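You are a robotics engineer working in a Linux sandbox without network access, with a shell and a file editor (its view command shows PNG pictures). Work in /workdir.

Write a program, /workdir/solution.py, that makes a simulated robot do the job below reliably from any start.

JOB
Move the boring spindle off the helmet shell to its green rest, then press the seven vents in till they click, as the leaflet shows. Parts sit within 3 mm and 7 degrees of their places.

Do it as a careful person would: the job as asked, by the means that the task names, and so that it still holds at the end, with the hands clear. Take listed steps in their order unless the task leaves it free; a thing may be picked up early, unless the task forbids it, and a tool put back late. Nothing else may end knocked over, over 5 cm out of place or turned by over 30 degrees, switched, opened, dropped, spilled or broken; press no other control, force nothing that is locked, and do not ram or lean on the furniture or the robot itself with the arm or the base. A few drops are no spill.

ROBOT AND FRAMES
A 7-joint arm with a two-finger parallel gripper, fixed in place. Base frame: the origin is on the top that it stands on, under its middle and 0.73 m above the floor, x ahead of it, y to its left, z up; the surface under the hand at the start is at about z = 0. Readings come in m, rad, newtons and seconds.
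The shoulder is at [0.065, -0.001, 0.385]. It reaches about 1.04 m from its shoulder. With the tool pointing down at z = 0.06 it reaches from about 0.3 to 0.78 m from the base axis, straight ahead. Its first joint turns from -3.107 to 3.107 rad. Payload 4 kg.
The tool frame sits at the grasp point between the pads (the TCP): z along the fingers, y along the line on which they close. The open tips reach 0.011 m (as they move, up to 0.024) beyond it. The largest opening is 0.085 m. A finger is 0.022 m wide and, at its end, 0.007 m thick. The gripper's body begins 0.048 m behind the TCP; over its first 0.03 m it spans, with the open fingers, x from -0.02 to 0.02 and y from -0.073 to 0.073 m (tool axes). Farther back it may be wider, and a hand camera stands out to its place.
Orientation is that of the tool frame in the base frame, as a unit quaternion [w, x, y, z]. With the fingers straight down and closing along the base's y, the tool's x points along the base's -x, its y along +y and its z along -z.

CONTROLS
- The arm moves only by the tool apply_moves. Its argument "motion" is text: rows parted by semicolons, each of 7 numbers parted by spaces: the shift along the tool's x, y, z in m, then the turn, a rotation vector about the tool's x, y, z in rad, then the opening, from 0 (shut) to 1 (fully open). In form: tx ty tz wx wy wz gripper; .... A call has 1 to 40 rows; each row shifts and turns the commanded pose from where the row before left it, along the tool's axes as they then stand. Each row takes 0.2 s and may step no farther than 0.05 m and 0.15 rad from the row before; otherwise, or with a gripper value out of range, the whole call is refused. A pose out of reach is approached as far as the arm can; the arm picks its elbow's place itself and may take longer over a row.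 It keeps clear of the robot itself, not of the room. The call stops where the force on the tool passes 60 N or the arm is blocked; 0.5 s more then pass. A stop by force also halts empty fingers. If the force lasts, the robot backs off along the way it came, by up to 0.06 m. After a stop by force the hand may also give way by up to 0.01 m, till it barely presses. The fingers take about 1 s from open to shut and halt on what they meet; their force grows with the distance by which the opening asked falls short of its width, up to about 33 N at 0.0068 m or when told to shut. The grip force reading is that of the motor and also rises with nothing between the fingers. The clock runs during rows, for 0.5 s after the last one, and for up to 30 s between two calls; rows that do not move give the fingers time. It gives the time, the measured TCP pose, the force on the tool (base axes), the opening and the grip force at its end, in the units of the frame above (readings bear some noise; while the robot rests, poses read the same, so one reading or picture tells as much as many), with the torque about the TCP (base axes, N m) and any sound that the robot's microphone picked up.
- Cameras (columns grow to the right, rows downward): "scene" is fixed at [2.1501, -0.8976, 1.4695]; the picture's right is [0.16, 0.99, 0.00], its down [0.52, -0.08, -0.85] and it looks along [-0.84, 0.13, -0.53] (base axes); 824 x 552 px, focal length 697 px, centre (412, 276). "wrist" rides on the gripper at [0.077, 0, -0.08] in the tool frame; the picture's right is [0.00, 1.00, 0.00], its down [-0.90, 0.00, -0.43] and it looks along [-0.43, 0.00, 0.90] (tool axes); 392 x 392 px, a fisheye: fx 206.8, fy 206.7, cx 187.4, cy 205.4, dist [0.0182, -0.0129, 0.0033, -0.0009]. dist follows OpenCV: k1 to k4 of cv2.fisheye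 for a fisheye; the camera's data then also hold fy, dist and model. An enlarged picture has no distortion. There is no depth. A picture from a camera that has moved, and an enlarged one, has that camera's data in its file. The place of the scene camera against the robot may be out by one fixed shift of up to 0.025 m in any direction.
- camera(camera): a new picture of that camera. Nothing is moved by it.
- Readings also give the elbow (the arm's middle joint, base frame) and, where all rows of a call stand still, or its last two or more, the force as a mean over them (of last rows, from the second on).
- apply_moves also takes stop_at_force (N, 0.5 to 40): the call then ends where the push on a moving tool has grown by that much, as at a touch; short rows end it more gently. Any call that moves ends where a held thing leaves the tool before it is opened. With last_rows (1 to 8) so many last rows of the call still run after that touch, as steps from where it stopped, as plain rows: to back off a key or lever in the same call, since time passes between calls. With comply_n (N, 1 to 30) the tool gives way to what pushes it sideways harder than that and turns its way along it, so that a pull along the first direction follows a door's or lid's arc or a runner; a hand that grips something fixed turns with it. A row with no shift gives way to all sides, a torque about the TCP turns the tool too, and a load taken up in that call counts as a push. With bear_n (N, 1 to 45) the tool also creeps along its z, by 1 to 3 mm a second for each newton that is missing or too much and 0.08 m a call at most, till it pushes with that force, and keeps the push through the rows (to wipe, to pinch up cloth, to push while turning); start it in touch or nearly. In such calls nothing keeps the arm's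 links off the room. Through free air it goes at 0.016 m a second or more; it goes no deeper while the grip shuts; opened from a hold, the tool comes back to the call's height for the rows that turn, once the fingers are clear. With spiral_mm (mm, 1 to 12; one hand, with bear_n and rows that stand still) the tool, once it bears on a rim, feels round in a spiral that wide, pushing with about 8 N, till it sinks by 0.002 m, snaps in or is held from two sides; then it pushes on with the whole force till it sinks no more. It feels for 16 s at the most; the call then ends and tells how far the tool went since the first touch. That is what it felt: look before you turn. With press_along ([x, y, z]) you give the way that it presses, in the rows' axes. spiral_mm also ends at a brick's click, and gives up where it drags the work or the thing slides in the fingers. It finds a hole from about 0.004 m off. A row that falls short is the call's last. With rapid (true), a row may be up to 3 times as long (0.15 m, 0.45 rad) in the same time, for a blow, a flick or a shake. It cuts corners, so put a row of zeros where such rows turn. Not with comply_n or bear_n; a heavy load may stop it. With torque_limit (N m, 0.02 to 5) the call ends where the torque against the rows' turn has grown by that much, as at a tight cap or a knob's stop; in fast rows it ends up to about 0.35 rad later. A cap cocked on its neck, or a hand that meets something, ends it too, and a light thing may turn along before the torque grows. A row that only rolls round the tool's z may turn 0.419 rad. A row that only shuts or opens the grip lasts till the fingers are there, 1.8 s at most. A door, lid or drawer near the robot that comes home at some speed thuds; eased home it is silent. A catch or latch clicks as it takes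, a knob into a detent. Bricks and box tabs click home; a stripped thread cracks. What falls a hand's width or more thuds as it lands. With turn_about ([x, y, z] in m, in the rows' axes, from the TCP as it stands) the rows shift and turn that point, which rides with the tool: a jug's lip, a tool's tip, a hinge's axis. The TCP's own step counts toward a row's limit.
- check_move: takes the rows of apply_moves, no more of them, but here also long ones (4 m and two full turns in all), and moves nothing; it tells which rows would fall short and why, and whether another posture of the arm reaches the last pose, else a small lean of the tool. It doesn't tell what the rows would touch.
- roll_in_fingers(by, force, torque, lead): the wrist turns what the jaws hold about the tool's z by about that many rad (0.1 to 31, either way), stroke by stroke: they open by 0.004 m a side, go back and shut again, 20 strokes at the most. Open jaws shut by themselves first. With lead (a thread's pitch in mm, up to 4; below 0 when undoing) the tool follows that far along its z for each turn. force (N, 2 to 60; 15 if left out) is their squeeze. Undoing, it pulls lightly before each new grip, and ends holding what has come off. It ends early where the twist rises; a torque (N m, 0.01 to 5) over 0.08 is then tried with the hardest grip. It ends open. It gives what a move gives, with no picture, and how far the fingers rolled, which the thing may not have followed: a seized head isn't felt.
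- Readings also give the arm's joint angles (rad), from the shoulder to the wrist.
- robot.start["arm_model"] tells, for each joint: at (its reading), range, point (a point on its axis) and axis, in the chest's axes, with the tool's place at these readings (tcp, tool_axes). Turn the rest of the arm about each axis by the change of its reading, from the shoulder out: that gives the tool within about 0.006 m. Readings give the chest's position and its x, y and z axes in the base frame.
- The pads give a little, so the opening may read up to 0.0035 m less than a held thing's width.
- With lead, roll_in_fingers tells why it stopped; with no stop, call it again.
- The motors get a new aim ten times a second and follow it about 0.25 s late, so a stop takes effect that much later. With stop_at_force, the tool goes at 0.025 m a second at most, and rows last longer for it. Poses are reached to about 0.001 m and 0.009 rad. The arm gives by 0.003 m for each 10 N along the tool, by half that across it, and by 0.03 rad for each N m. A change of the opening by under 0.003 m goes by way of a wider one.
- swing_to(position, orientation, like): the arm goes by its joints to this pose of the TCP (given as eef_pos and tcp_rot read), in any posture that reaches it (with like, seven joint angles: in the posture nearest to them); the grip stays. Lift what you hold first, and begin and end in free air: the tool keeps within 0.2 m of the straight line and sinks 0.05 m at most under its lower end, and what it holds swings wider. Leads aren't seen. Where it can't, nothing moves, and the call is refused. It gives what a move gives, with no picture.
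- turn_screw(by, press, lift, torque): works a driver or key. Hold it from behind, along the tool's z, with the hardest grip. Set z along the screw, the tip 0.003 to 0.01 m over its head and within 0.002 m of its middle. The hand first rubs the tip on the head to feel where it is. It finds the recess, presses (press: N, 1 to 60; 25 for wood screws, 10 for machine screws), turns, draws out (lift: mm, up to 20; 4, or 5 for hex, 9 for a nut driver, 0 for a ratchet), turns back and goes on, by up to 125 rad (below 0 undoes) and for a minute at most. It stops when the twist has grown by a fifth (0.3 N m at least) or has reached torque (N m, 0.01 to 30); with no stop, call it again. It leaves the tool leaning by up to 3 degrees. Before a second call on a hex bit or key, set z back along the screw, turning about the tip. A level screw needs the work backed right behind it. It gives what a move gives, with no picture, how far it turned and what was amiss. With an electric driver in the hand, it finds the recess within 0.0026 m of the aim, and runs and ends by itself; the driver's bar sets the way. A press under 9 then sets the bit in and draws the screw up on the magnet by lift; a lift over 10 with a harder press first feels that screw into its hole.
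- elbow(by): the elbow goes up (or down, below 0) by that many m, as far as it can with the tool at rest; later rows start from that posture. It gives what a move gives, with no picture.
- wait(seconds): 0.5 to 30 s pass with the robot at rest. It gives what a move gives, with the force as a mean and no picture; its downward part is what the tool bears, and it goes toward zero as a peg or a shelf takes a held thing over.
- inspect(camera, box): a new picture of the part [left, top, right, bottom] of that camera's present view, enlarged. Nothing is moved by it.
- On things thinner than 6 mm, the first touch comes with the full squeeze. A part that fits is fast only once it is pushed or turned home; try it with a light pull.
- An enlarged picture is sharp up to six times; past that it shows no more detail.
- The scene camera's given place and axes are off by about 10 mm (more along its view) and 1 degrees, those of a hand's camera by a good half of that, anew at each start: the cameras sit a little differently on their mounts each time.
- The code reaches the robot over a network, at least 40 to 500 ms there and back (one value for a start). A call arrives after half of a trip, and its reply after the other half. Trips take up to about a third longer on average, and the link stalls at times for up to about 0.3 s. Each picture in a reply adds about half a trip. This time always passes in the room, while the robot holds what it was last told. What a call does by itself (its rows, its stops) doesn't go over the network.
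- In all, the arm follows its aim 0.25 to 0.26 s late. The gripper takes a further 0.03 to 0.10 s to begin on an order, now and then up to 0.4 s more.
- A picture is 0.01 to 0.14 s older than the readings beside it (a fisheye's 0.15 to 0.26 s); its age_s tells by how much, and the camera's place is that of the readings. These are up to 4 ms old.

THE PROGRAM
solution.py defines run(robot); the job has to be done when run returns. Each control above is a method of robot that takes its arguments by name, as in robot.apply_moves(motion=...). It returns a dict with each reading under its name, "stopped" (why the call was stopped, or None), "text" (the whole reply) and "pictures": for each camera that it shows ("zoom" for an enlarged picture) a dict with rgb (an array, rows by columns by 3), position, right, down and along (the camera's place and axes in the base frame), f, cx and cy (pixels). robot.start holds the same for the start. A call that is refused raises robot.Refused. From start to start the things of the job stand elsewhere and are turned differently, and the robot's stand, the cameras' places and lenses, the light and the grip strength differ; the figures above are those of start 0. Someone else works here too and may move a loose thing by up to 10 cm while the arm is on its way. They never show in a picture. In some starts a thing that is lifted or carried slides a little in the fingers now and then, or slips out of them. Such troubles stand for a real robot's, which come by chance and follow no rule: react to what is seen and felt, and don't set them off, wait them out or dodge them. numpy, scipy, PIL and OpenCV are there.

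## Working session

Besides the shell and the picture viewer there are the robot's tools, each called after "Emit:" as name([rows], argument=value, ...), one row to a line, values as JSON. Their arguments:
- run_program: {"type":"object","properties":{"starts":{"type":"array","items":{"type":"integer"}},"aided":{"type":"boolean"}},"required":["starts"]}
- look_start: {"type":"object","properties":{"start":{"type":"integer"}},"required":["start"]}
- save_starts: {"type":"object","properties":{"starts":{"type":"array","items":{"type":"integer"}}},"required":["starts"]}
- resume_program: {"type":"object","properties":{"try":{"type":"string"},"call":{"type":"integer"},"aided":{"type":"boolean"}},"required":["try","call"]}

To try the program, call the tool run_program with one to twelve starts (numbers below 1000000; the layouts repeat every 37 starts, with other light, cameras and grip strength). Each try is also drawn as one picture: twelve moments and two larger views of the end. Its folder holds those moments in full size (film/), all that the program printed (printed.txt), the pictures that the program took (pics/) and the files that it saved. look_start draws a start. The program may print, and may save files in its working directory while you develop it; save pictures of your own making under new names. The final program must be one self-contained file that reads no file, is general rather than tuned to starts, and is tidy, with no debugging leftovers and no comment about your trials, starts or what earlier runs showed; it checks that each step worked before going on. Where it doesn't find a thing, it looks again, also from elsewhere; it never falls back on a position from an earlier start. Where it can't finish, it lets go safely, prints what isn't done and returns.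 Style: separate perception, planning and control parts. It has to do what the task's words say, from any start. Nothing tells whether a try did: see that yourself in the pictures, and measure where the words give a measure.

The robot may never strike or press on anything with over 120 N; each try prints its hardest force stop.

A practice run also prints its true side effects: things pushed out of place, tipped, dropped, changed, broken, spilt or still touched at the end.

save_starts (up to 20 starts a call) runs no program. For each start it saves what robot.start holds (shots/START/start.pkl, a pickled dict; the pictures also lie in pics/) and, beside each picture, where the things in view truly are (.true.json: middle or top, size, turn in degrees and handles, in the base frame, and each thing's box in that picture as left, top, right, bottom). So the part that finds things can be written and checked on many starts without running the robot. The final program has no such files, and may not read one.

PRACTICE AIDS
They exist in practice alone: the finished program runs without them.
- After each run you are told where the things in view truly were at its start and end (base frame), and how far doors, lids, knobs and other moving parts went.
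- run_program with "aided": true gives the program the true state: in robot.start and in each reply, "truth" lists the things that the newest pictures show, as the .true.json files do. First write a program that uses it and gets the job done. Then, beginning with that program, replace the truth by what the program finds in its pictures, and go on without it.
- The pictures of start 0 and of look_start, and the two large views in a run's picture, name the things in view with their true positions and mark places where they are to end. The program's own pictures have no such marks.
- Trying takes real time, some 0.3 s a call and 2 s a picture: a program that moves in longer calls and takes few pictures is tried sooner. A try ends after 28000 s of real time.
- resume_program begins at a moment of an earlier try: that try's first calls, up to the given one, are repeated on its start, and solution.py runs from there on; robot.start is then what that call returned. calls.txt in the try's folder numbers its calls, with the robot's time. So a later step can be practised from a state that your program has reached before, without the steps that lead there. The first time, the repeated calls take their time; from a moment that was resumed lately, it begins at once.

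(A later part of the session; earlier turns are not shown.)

View /workdir/view/w0.png

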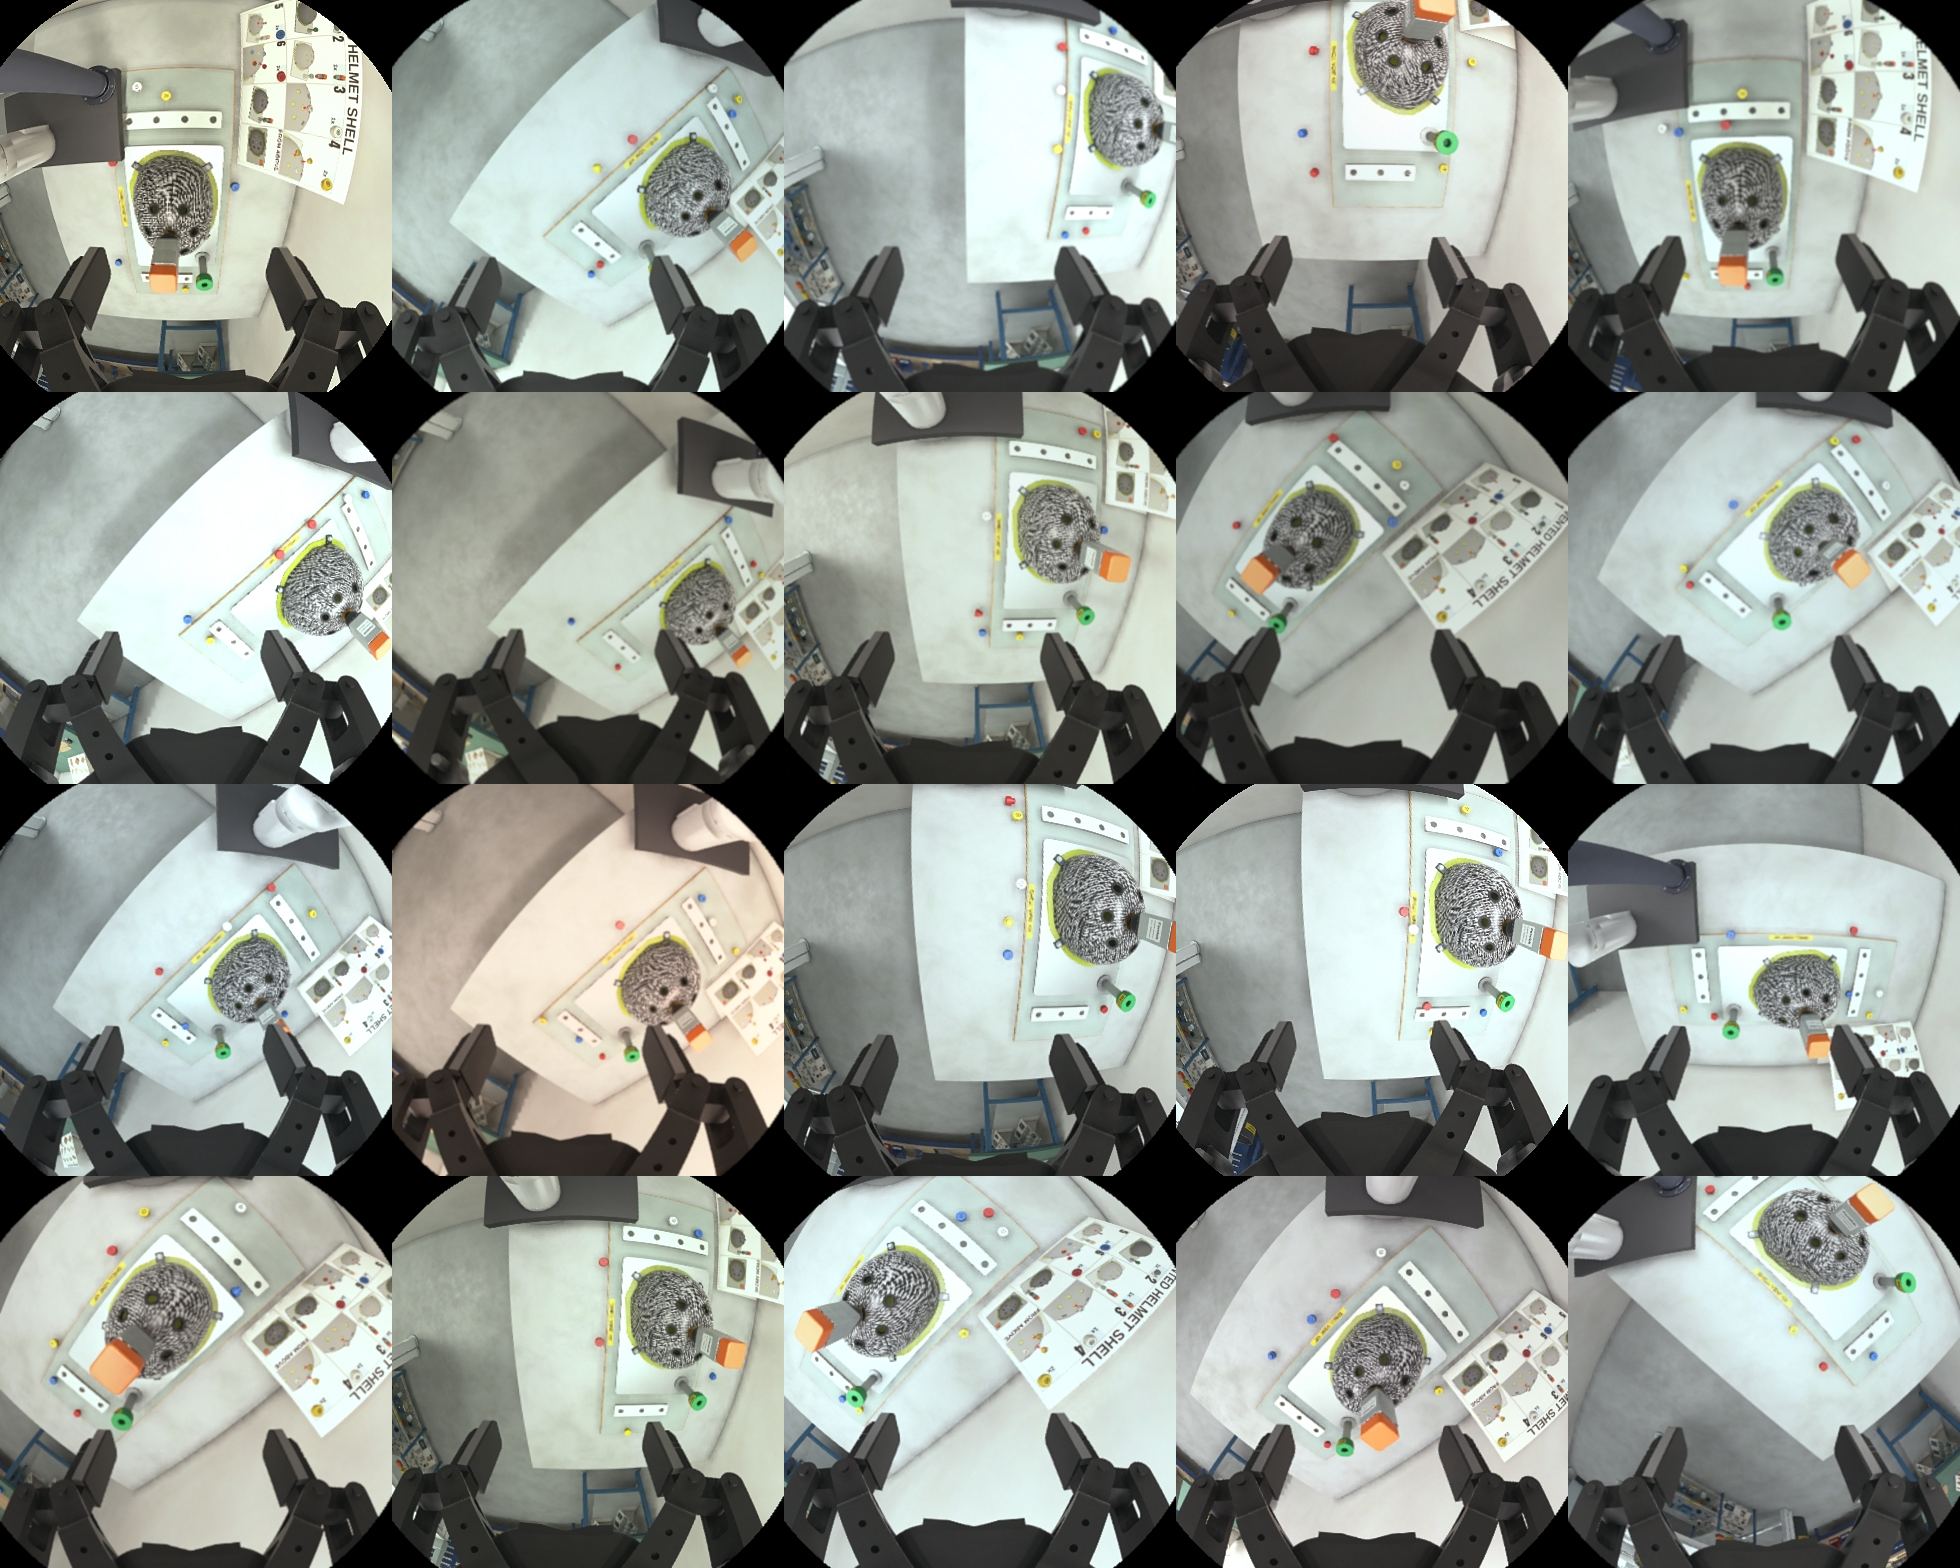

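```bash
cd /workdir; cat > tools/lib.py <<'E'
import numpy as np, cv2, pickle
from scipy.spatial.transform import Rotation as Rot
def quat_R(q): return Rot.from_quat([q[1],q[2],q[3],q[0]]).as_matrix()
def R_quat(R):
    q=Rot.from_matrix(R).as_quat(); return [float(q[3]),float(q[0]),float(q[1]),float(q[2])]
def unit(v): v=np.asarray(v,float); return v/np.linalg.norm(v)
def down(yaw):
    c,s=np.cos(yaw),np.sin(yaw)
    return np.array([[c,-s,0],[s,c,0],[0,0,1]])@np.diag([-1.,1,-1])
class Arm:
    def __init__(s,robot):
        s.r=robot; s.last=robot.start
        s.p=np.array(s.last['eef_pos']); s.R=quat_R(s.last['tcp_rot']); s.g=1.0
    def rows(s,p,R,g,step=0.045,ang=0.14):
        d=np.asarray(p)-s.p; w=Rot.from_matrix(s.R.T@R).as_rotvec()
        n=max(1,int(np.ceil(max(np.linalg.norm(d)/step,np.linalg.norm(w)/ang))))
        out=[];Rc=s.R.copy()
        for i in range(n):
            out.append(list(Rc.T@d/n)+list(w/n)+[g]); Rc=Rc@Rot.from_rotvec(w/n).as_matrix()
        return out
    def go(s,p,R=None,g=None,step=0.045,ang=0.14,**kw):
        R=s.R if R is None else R; g=s.g if g is None else g
        rows=s.rows(p,R,g,step,ang)
        for i in range(0,len(rows),40):
            s.last=s.r.apply_moves(motion=';'.join(' '.join(f'{x:.6f}' for x in r) for r in rows[i:i+40]),**kw)
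        s.p=np.array(p,float);s.R=R;s.g=g
        print('go',np.round(p,4),'->',s.last['eef_pos'],s.last['stopped'],s.last['contact_force'],list(s.last.get('pictures',{}).keys()))
        return s.last
def look_R(cam_dir, yaw_hint):
    pass
E
cat tools/lib.py > solution.py; cat >> solution.py <<'E'
def run(robot):
    a=Arm(robot)
    print(robot.start.keys())
    r=robot.inspect(camera='scene',box=[650,170,760,290]); print(r['text']); print(r.keys())
    r=robot.inspect(camera='scene',box=[620,225,750,355])
    r=robot.inspect(camera='wrist',box=[230,0,370,210]); print({k:v for k,v in r['pictures']['zoom'].items() if k!='rgb'}, r['pictures']['zoom']['rgb'].shape)
    # face the leaflet
    R=down(np.pi/2)
    r=a.go([-0.06,0.42,0.40],R); print(r['text'])
    robot.camera(camera='wrist')
    robot.inspect(camera='wrist',box=[40,100,340,330])
    robot.inspect(camera='wrist',box=[50,150,150,250])
    robot.inspect(camera='wrist',box=[140,150,240,250])
    robot.inspect(camera='wrist',box=[230,150,330,250])
E
```

```text
(no output)
```

Emit:
run_program(starts=[0], aided=true)

```text
start 0: the program ran to its end; ended at 6 s after 9 calls; force stops 0; side effects: none; picture: runs/004_start0/film.png
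truly, at the start (base frame, m): boring spindle middle [0.263, 0.327, 0.242], turned 0.0 degrees; red vent middle [0.139, 0.166, 0.021], turned 98.0 degrees; blue vent middle [0.494, 0.124, 0.011], turned -45.0 degrees; yellow vent middle [-0.024, 0.314, 0.021], turned 48.0 degrees; yellow vent middle [0.608, 0.359, 0.021], turned -16.0 degrees; blue vent middle [0.214, 0.496, 0.011], turned -14.0 degrees; red vent middle [0.585, 0.26, 0.022], turned -93.0 degrees; white vent middle [-0.051, 0.243, 0.021], turned -94.0 degrees; helmet shell jig middle [0.297, 0.328, 0.095], turned 0.0 degrees
truly, at the end (base frame, m): boring spindle middle [0.263, 0.327, 0.242], turned 0.0 degrees; red vent middle [0.139, 0.166, 0.021], turned 98.0 degrees; blue vent middle [0.494, 0.124, 0.011], turned -45.0 degrees; yellow vent middle [-0.024, 0.314, 0.021], turned 48.0 degrees; yellow vent middle [0.608, 0.359, 0.021], turned -16.0 degrees; blue vent middle [0.214, 0.496, 0.011], turned -14.0 degrees; red vent middle [0.585, 0.26, 0.022], turned -93.0 degrees; white vent middle [-0.051, 0.243, 0.021], turned -94.0 degrees; shell vent leaflet middle [-0.06, 0.595, 0.133], turned 0.0 degrees
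dict_keys(['stopped', 'text', 'time_s', 'eef_pos', 'tcp_rot', 'contact_force', 'ft_torque', 'gripper_width', 'grip_force', 'joint angles', 'elbow', 'chest position', 'chest axes', 'truth', 'pictures', 'arm_model'])
4.60 times; it has an f, cx and cy of its own
dict_keys(['stopped', 'text', '4.60 times; it has an f, cx and cy of its own', 'truth', 'pictures'])
{'position': array([0.0136, 0.3648, 0.5538]), 'right': array([-3.e-04,  1.e+00,  6.e-04]), 'down': array([9.027e-01, 1.000e-04, 4.302e-01]), 'along': array([ 4.302e-01,  7.000e-04, -9.027e-01]), 'f': 180.2, 'cx': 5.3, 'cy': 386.3, 'age_s': 0.193} (392, 392, 3)
go [-0.06  0.42  0.4 ] -> [-0.0598, 0.4196, 0.399] None [-0.3, 0.1, 0.3] []
time_s: 4.8
eef_pos: [-0.0598, 0.4196, 0.399]
tcp_rot: [0.0, 0.708, -0.706, 0.0]
contact_force: [-0.3, 0.1, 0.3]
ft_torque: [0.03, 0.0, 0.03]
gripper_width: 0.0851
grip_force: 0.0
joint angles: [1.297, 0.435, -0.834, 1.478, 0.325, 1.372, 2.566]
elbow: [0.1135, 0.1627, 0.7716]
joints allow a turn about the tool's z of: [0.873, -1.222]
chest position: [-0.0, 0.0, 0.3848]
chest axes: [[1.0, 0.0, 0.0], [0.0, 1.0, 0.0], [0.0, 0.0, 1.0]]
```

```bash
cd /workdir; ls runs/004_start0 runs/004_start0/*; cat runs/004_start0/calls.txt; cat > tools/mont.py <<'E'
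import sys
from PIL import Image
out=sys.argv[1]; cols=int(sys.argv[2]); sc=float(sys.argv[3]); fs=sys.argv[4:]
ims=[Image.open(f).convert('RGB') for f in fs]
ims=[i.resize((int(i.width*sc),int(i.height*sc)),Image.LANCZOS) for i in ims]
w=max(i.width for i in ims);h=max(i.height for i in ims)
W=Image.new('RGB',(w*cols,h*((len(ims)+cols-1)//cols)))
for k,i in enumerate(ims): W.paste(i,(w*(k%cols),h*(k//cols)))
W.save(out)
E
python3 tools/mont.py view/a.png 3 1.0 runs/004_start0/pics/*zoom*.png
```

```text
runs/004_start0/calls.txt
runs/004_start0/film.png
runs/004_start0/printed.txt
runs/004_start0/solution.py

runs/004_start0:
calls.txt
film
film.png
pics
printed.txt
solution.py

runs/004_start0/film:
00_0s.png
01_0s.png
02_0s.png
03_5s.png
04_5s.png
05_5s.png
06_5s.png
07_5s.png
08_5s.png
09_6s.png
10_6s.png
11_6s.png

runs/004_start0/pics:
000_scene.json
000_scene.png
000_wrist.json
000_wrist.png
001_zoom.json
001_zoom.png
002_zoom.json
002_zoom.png
003_zoom.json
003_zoom.png
005_wrist.json
005_wrist.png
006_zoom.json
006_zoom.png
008_zoom.json
008_zoom.png
009_zoom.json
009_zoom.png
010_zoom.json
010_zoom.png
1 0.2 s inspect
2 0.5 s inspect
3 0.8 s inspect
4 4.8 s apply_moves
5 5.0 s camera
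6 5.3 s inspect
7 5.6 s inspect
8 5.8 s inspect
9 6.1 s inspect
```

View /workdir/view/a.png

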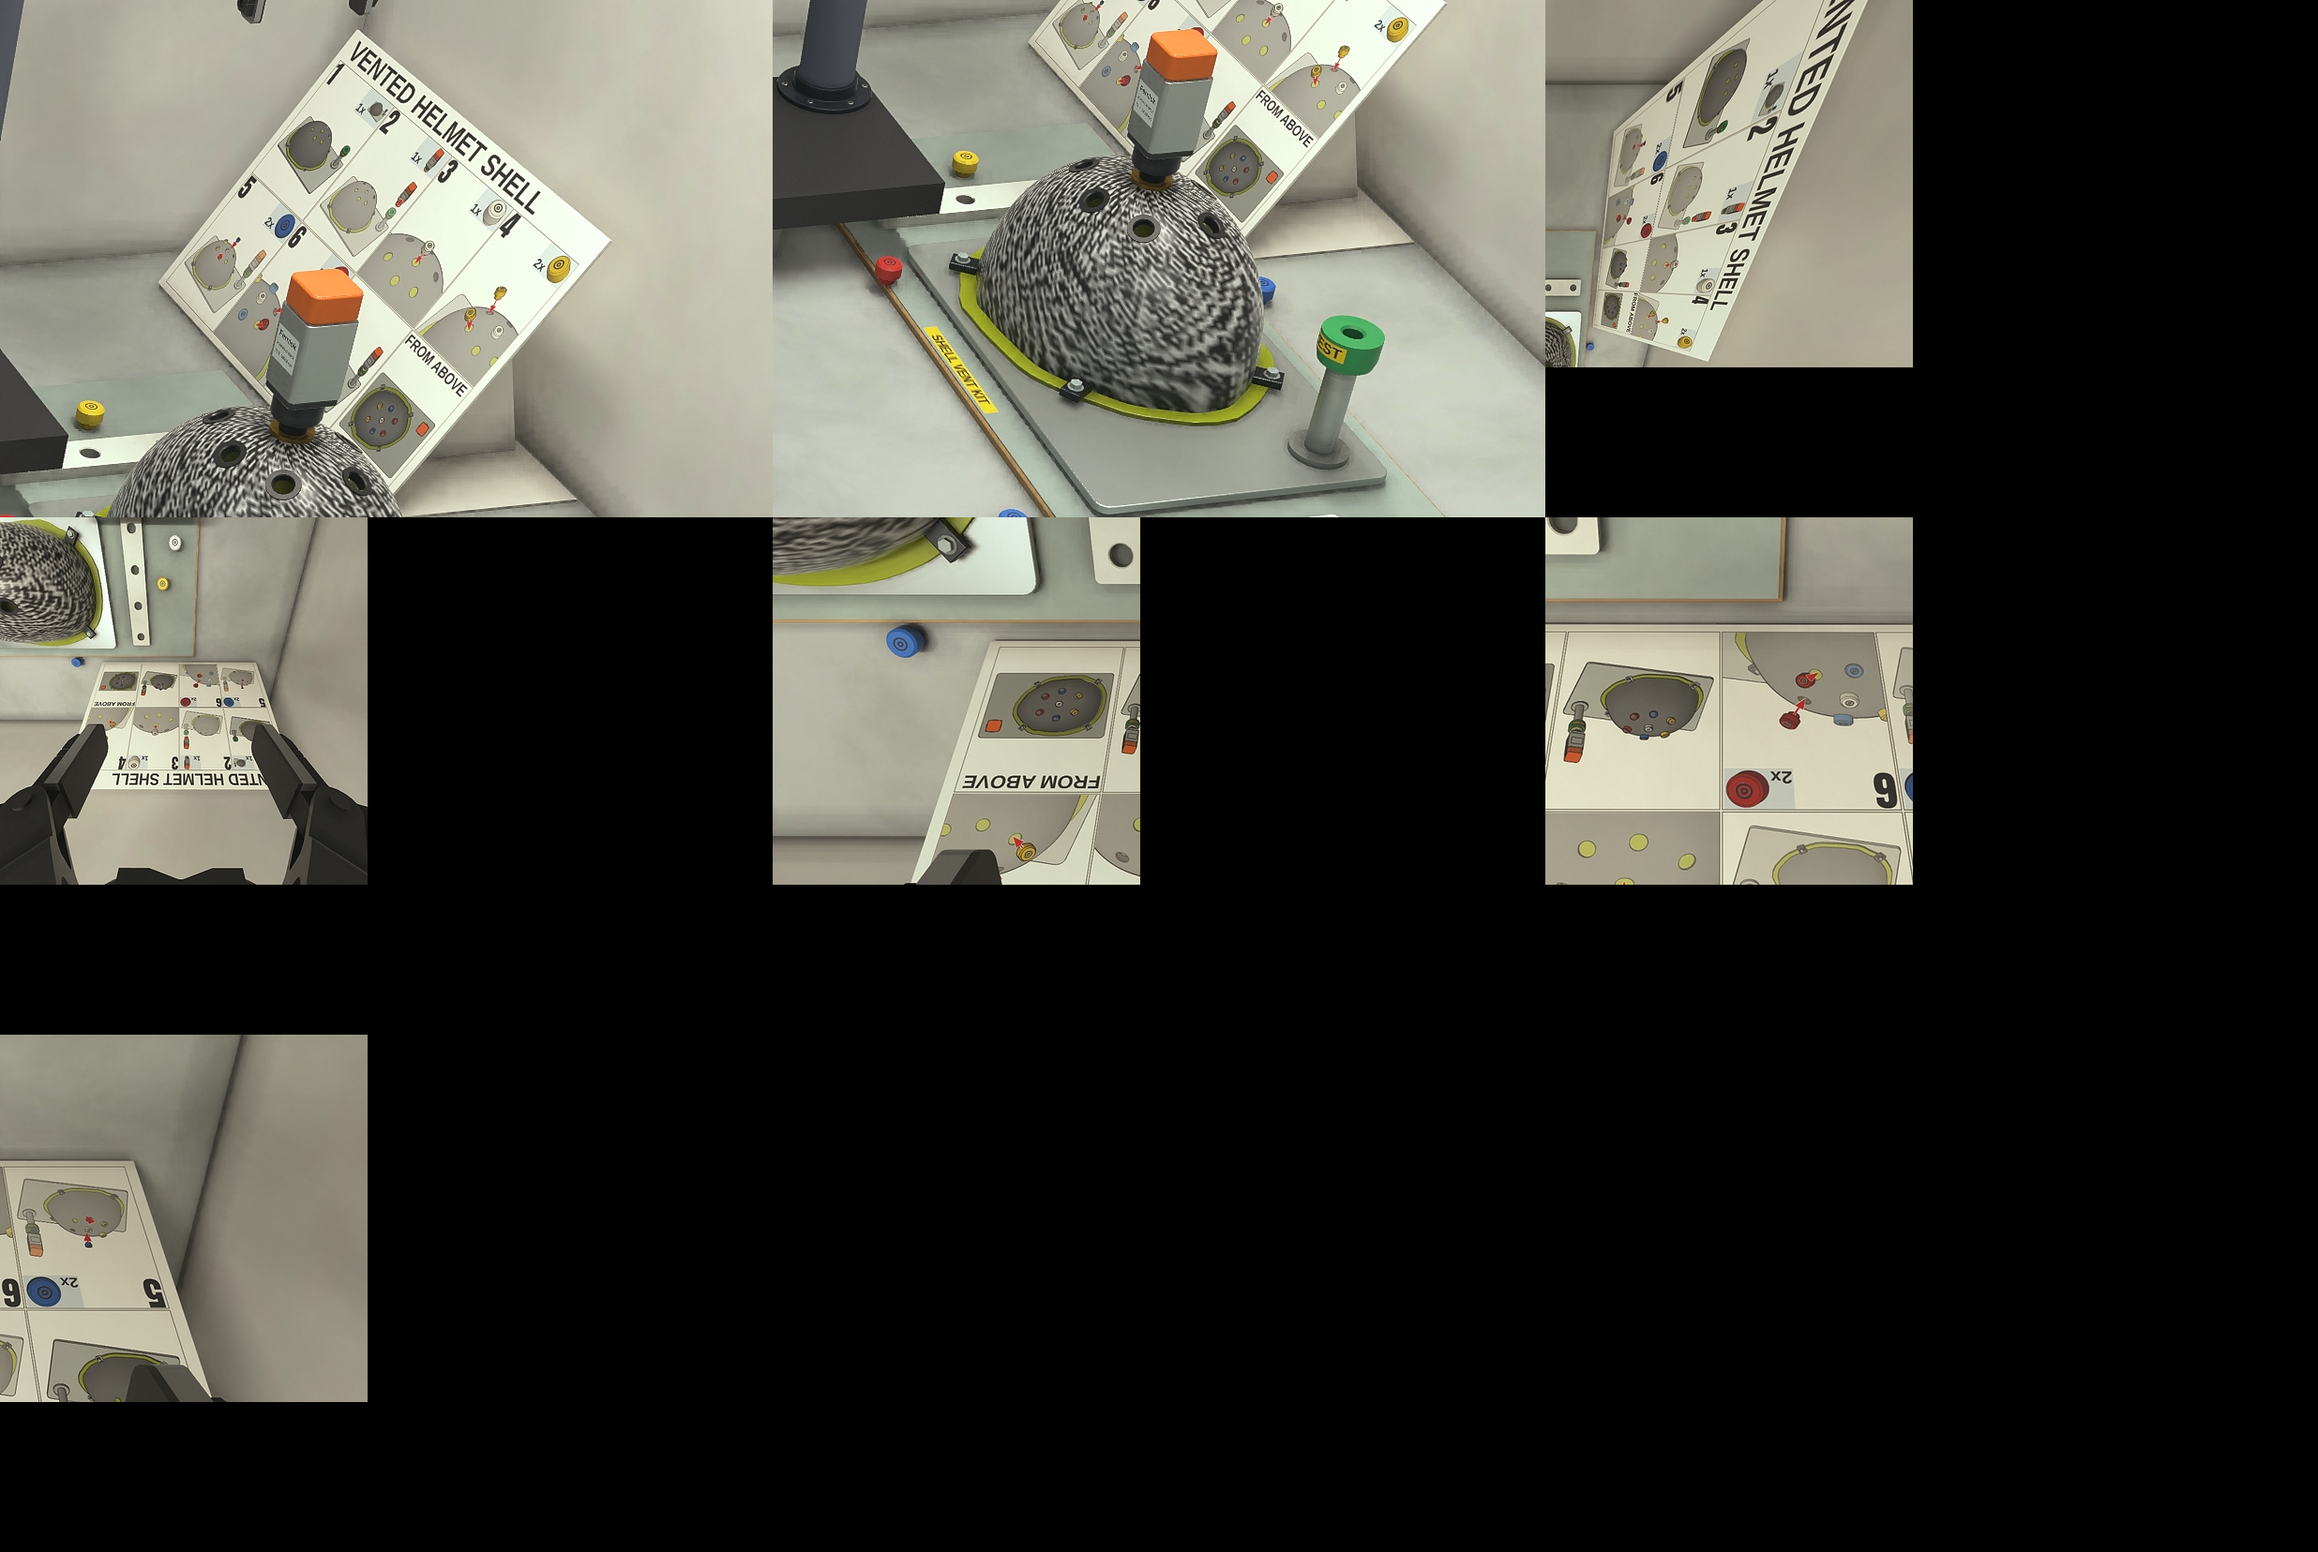

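```bash
cd /workdir; cat >> tools/lib.py <<'E'
CAM_P=np.array([0.077,0,-0.08]); 
def project(pic,P):
    P=np.atleast_2d(P)-pic['position']
    x,y,z=P@pic['right'],P@pic['down'],P@pic['along']
    if pic.get('model')=='fisheye':
        r=np.hypot(x,y); th=np.arctan2(r,z); k=pic['dist']
        td=th*(1+k[0]*th**2+k[1]*th**4+k[2]*th**6+k[3]*th**8)
        s=td/np.maximum(r,1e-9)
        return np.c_[pic['f']*x*s+pic['cx'],pic['fy']*y*s+pic['cy']]
    return np.c_[pic['f']*x/z+pic['cx'],pic['f']*y/z+pic['cy']]
def wrist_now(robot,arm):
    w=dict(robot.start['pictures']['wrist'])
    R0=quat_R(robot.start['tcp_rot']);p0=np.array(robot.start['eef_pos'])
    R=quat_R(arm.last['tcp_rot']);p=np.array(arm.last['eef_pos'])
    T=R@R0.T
    w['position']=p+T@(w['position']-p0)
    for k in('right','down','along'): w[k]=T@w[k]
    return w
def zoom_at(robot,arm,P,half):
    u=project(wrist_now(robot,arm),P)[0]
    r=robot.inspect(camera='wrist',box=[int(u[0]-half),int(u[1]-half),int(u[0]+half),int(u[1]+half)])
    return r['pictures']['zoom']
E
cat tools/lib.py > solution.py; cat >> solution.py <<'E'
def run(robot):
    a=Arm(robot)
    T=robot.start['truth']
    print(T)
    sp=[t for t in T if 'spindle' in t['name']][0]
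    c=np.array(sp['centre']); yaw=np.radians(sp['yaw'])
    Rj=Rot.from_euler('z',yaw).as_matrix()
    J=lambda x,y,z: np.r_[c[:2],0]+Rj@np.array([x,y,z])
    R=down(yaw-np.pi/2)
    a.go([a.p[0],a.p[1],0.45])
    r=a.go(J(-0.22,0.10,0.36),down(yaw+np.pi/2))
    r=a.go(J(-0.22,0.20,0.30),down(yaw+np.pi/2))
    robot.camera(camera='wrist')
    zoom_at(robot,a,J(-0.165,0.21,0.055),33)
    zoom_at(robot,a,J(-0.27,0.21,0.055),45)
    a.go(J(-0.22,0.10,0.36))
    a.go([a.p[0],a.p[1],0.40],down(yaw))
    for t in T:
        if 'vent' in t['name'] and t['tilt']>30:
            p=np.array(t['centre'])
            a.go([p[0],p[1],0.40])
            a.go([p[0],p[1],0.13])
            zoom_at(robot,a,p,33)
            a.go([p[0],p[1],0.40])
    a.go(J(0,0,0.40))
    a.go(J(0.0,0,0.36))
    robot.camera(camera='wrist')
    zoom_at(robot,a,J(0,0,0.17),60)
    a.go(J(0.13,0,0.36))
    robot.camera(camera='wrist')
    zoom_at(robot,a,J(0,0,0.17),60)
    a.go(J(0.2,0,0.36))
    a.go(J(0.2,0,0.26))
    zoom_at(robot,a,J(0.04,0,0.17),60)
    zoom_at(robot,a,J(0.2,0.09,0.12),40)
E
```

```text
(no output)
```

Emit:
run_program(starts=[3], aided=true)

```text
start 3: the program crashed; ended at 43 s after 30 calls; force stops 0; side effects: none; picture: runs/005_start3/film.png
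truly, at the start (base frame, m): boring spindle middle [0.264, 0.327, 0.242], turned 0.0 degrees; red vent middle [0.237, 0.126, 0.012], turned 166.0 degrees; blue vent middle [0.451, 0.092, 0.011], turned 23.0 degrees; yellow vent middle [0.24, 0.526, 0.011], turned 172.0 degrees; yellow vent middle [0.537, 0.46, 0.021], turned 92.0 degrees; blue vent middle [0.071, 0.322, 0.021], turned 107.0 degrees; red vent middle [0.559, 0.117, 0.011], turned -18.0 degrees; white vent middle [-0.024, 0.467, 0.021], turned 59.0 degrees; helmet shell jig middle [0.298, 0.328, 0.095], turned 0.0 degrees
truly, at the end (base frame, m): boring spindle middle [0.264, 0.327, 0.242], turned 0.0 degrees; red vent middle [0.237, 0.126, 0.012], turned 166.0 degrees; blue vent middle [0.451, 0.092, 0.011], turned 23.0 degrees; yellow vent middle [0.24, 0.526, 0.011], turned 172.0 degrees; yellow vent middle [0.537, 0.46, 0.021], turned 92.0 degrees; blue vent middle [0.071, 0.322, 0.021], turned 107.0 degrees; red vent middle [0.559, 0.117, 0.011], turned -18.0 degrees; white vent middle [-0.024, 0.467, 0.021], turned 59.0 degrees; helmet shell jig middle [0.298, 0.328, 0.095], turned 0.0 degrees; shell vent kit board middle [0.28, 0.323, 0.011], turned 0.0 degrees
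 [0.0, 0.022]}, {'name': 'white vent', 'centre': [-0.024, 0.467, 0.021], 'size': [0.024, 0.024, 0.022], 'yaw': 59.0, 'tilt': 0, 'foot_top_z': [0.01, 0.032]}, {'name': 'helmet shell jig', 'centre': [0.298, 0.328, 0.095], 'size': [0.395, 0.26, 0.171], 'yaw': 0.0, 'tilt': 0, 'foot_top_z': [0.01, 0.181]}]
go [0.4839 0.2471 0.45  ] -> [0.4826, 0.2472, 0.4496] None [0.0, -0.1, -0.4] []
go [0.044 0.427 0.36 ] -> [0.0436, 0.427, 0.3593] None [0.1, 1.0, 0.3] []
go [0.044 0.527 0.3  ] -> [0.0448, 0.5281, 0.3002] None [-0.1, 0.3, 0.6] []
go [0.044 0.427 0.36 ] -> [0.0435, 0.4271, 0.3613] None [0.2, -0.3, 0.0] []
go [0.044 0.427 0.4  ] -> [0.0444, 0.4281, 0.4011] None [-0.3, 0.1, -0.1] []
go [0.237 0.126 0.4  ] -> [0.2365, 0.1255, 0.3976] None [-0.4, 0.5, 0.0] []
go [0.237 0.126 0.13 ] -> [0.2368, 0.1293, 0.1734] None [0.6, 0.2, 0.2] []
go [0.237 0.126 0.4  ] -> [0.2385, 0.1294, 0.4432] None [0.9, -0.9, 0.3] []
go [0.451 0.092 0.4  ] -> [0.4507, 0.0952, 0.4422] None [0.4, 1.1, 0.7] []
go [0.451 0.092 0.13 ] -> [0.4505, 0.092, 0.1738] None [-0.1, 0.6, -0.7] []
go [0.451 0.092 0.4  ] -> [0.4514, 0.0894, 0.4443] None [-0.4, 0.1, -0.4] []
go [0.559 0.117 0.4  ] -> [0.5561, 0.1197, 0.4436] None [0.4, 0.1, -0.5] []
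go [0.559 0.117 0.13 ] -> [0.5563, 0.1178, 0.1727] None [-0.5, -0.5, 0.5] []
go [0.559 0.117 0.4  ] -> [0.5604, 0.1188, 0.4422] None [0.8, 0.3, -0.4] []
go [0.264 0.327 0.4  ] -> [0.265, 0.3277, 0.4423] None [-0.1, 0.9, -0.4] []
go [0.264 0.327 0.36 ] -> [0.2637, 0.3267, 0.4013] None [0.1, -0.5, 0.0] []
go [0.394 0.327 0.36 ] -> [0.3925, 0.3288, 0.4017] None [0.4, -0.9, -0.4] []
go [0.464 0.327 0.36 ] -> [0.4644, 0.3281, 0.4045] None [0.1, 0.6, -0.1] []
go [0.464 0.327 0.26 ] -> [0.4628, 0.3284, 0.3045] None [-0.1, -0.9, 0.2] []
Traceback (most recent call last):
  File "solution.py", line 86, in run
    zoom_at(robot,a,J(0.04,0,0.17),60)
    ~~~~~~~^^^^^^^^^^^^^^^^^^^^^^^^^^^
  File "solution.py", line 51, in zoom_at
    r=robot.inspect(camera='wrist',box=[int(u[0]-half),int(u[1]-half),int(u[0]+half),int(u[1]+half)])
Refused: -24 is not a number from 0 to 392
```

```bash
cd /workdir; python3 tools/mont.py view/a.png 4 1.25 $(ls runs/005_start3/pics/*.png | grep -v 000_); ls runs/005_start3/pics/*.png
```

```text
runs/005_start3/pics/000_scene.png
runs/005_start3/pics/000_wrist.png
runs/005_start3/pics/005_wrist.png
runs/005_start3/pics/006_zoom.png
runs/005_start3/pics/007_zoom.png
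runs/005_start3/pics/014_zoom.png
runs/005_start3/pics/019_zoom.png
runs/005_start3/pics/024_zoom.png
runs/005_start3/pics/029_wrist.png
runs/005_start3/pics/030_zoom.png
runs/005_start3/pics/032_wrist.png
runs/005_start3/pics/033_zoom.png
```

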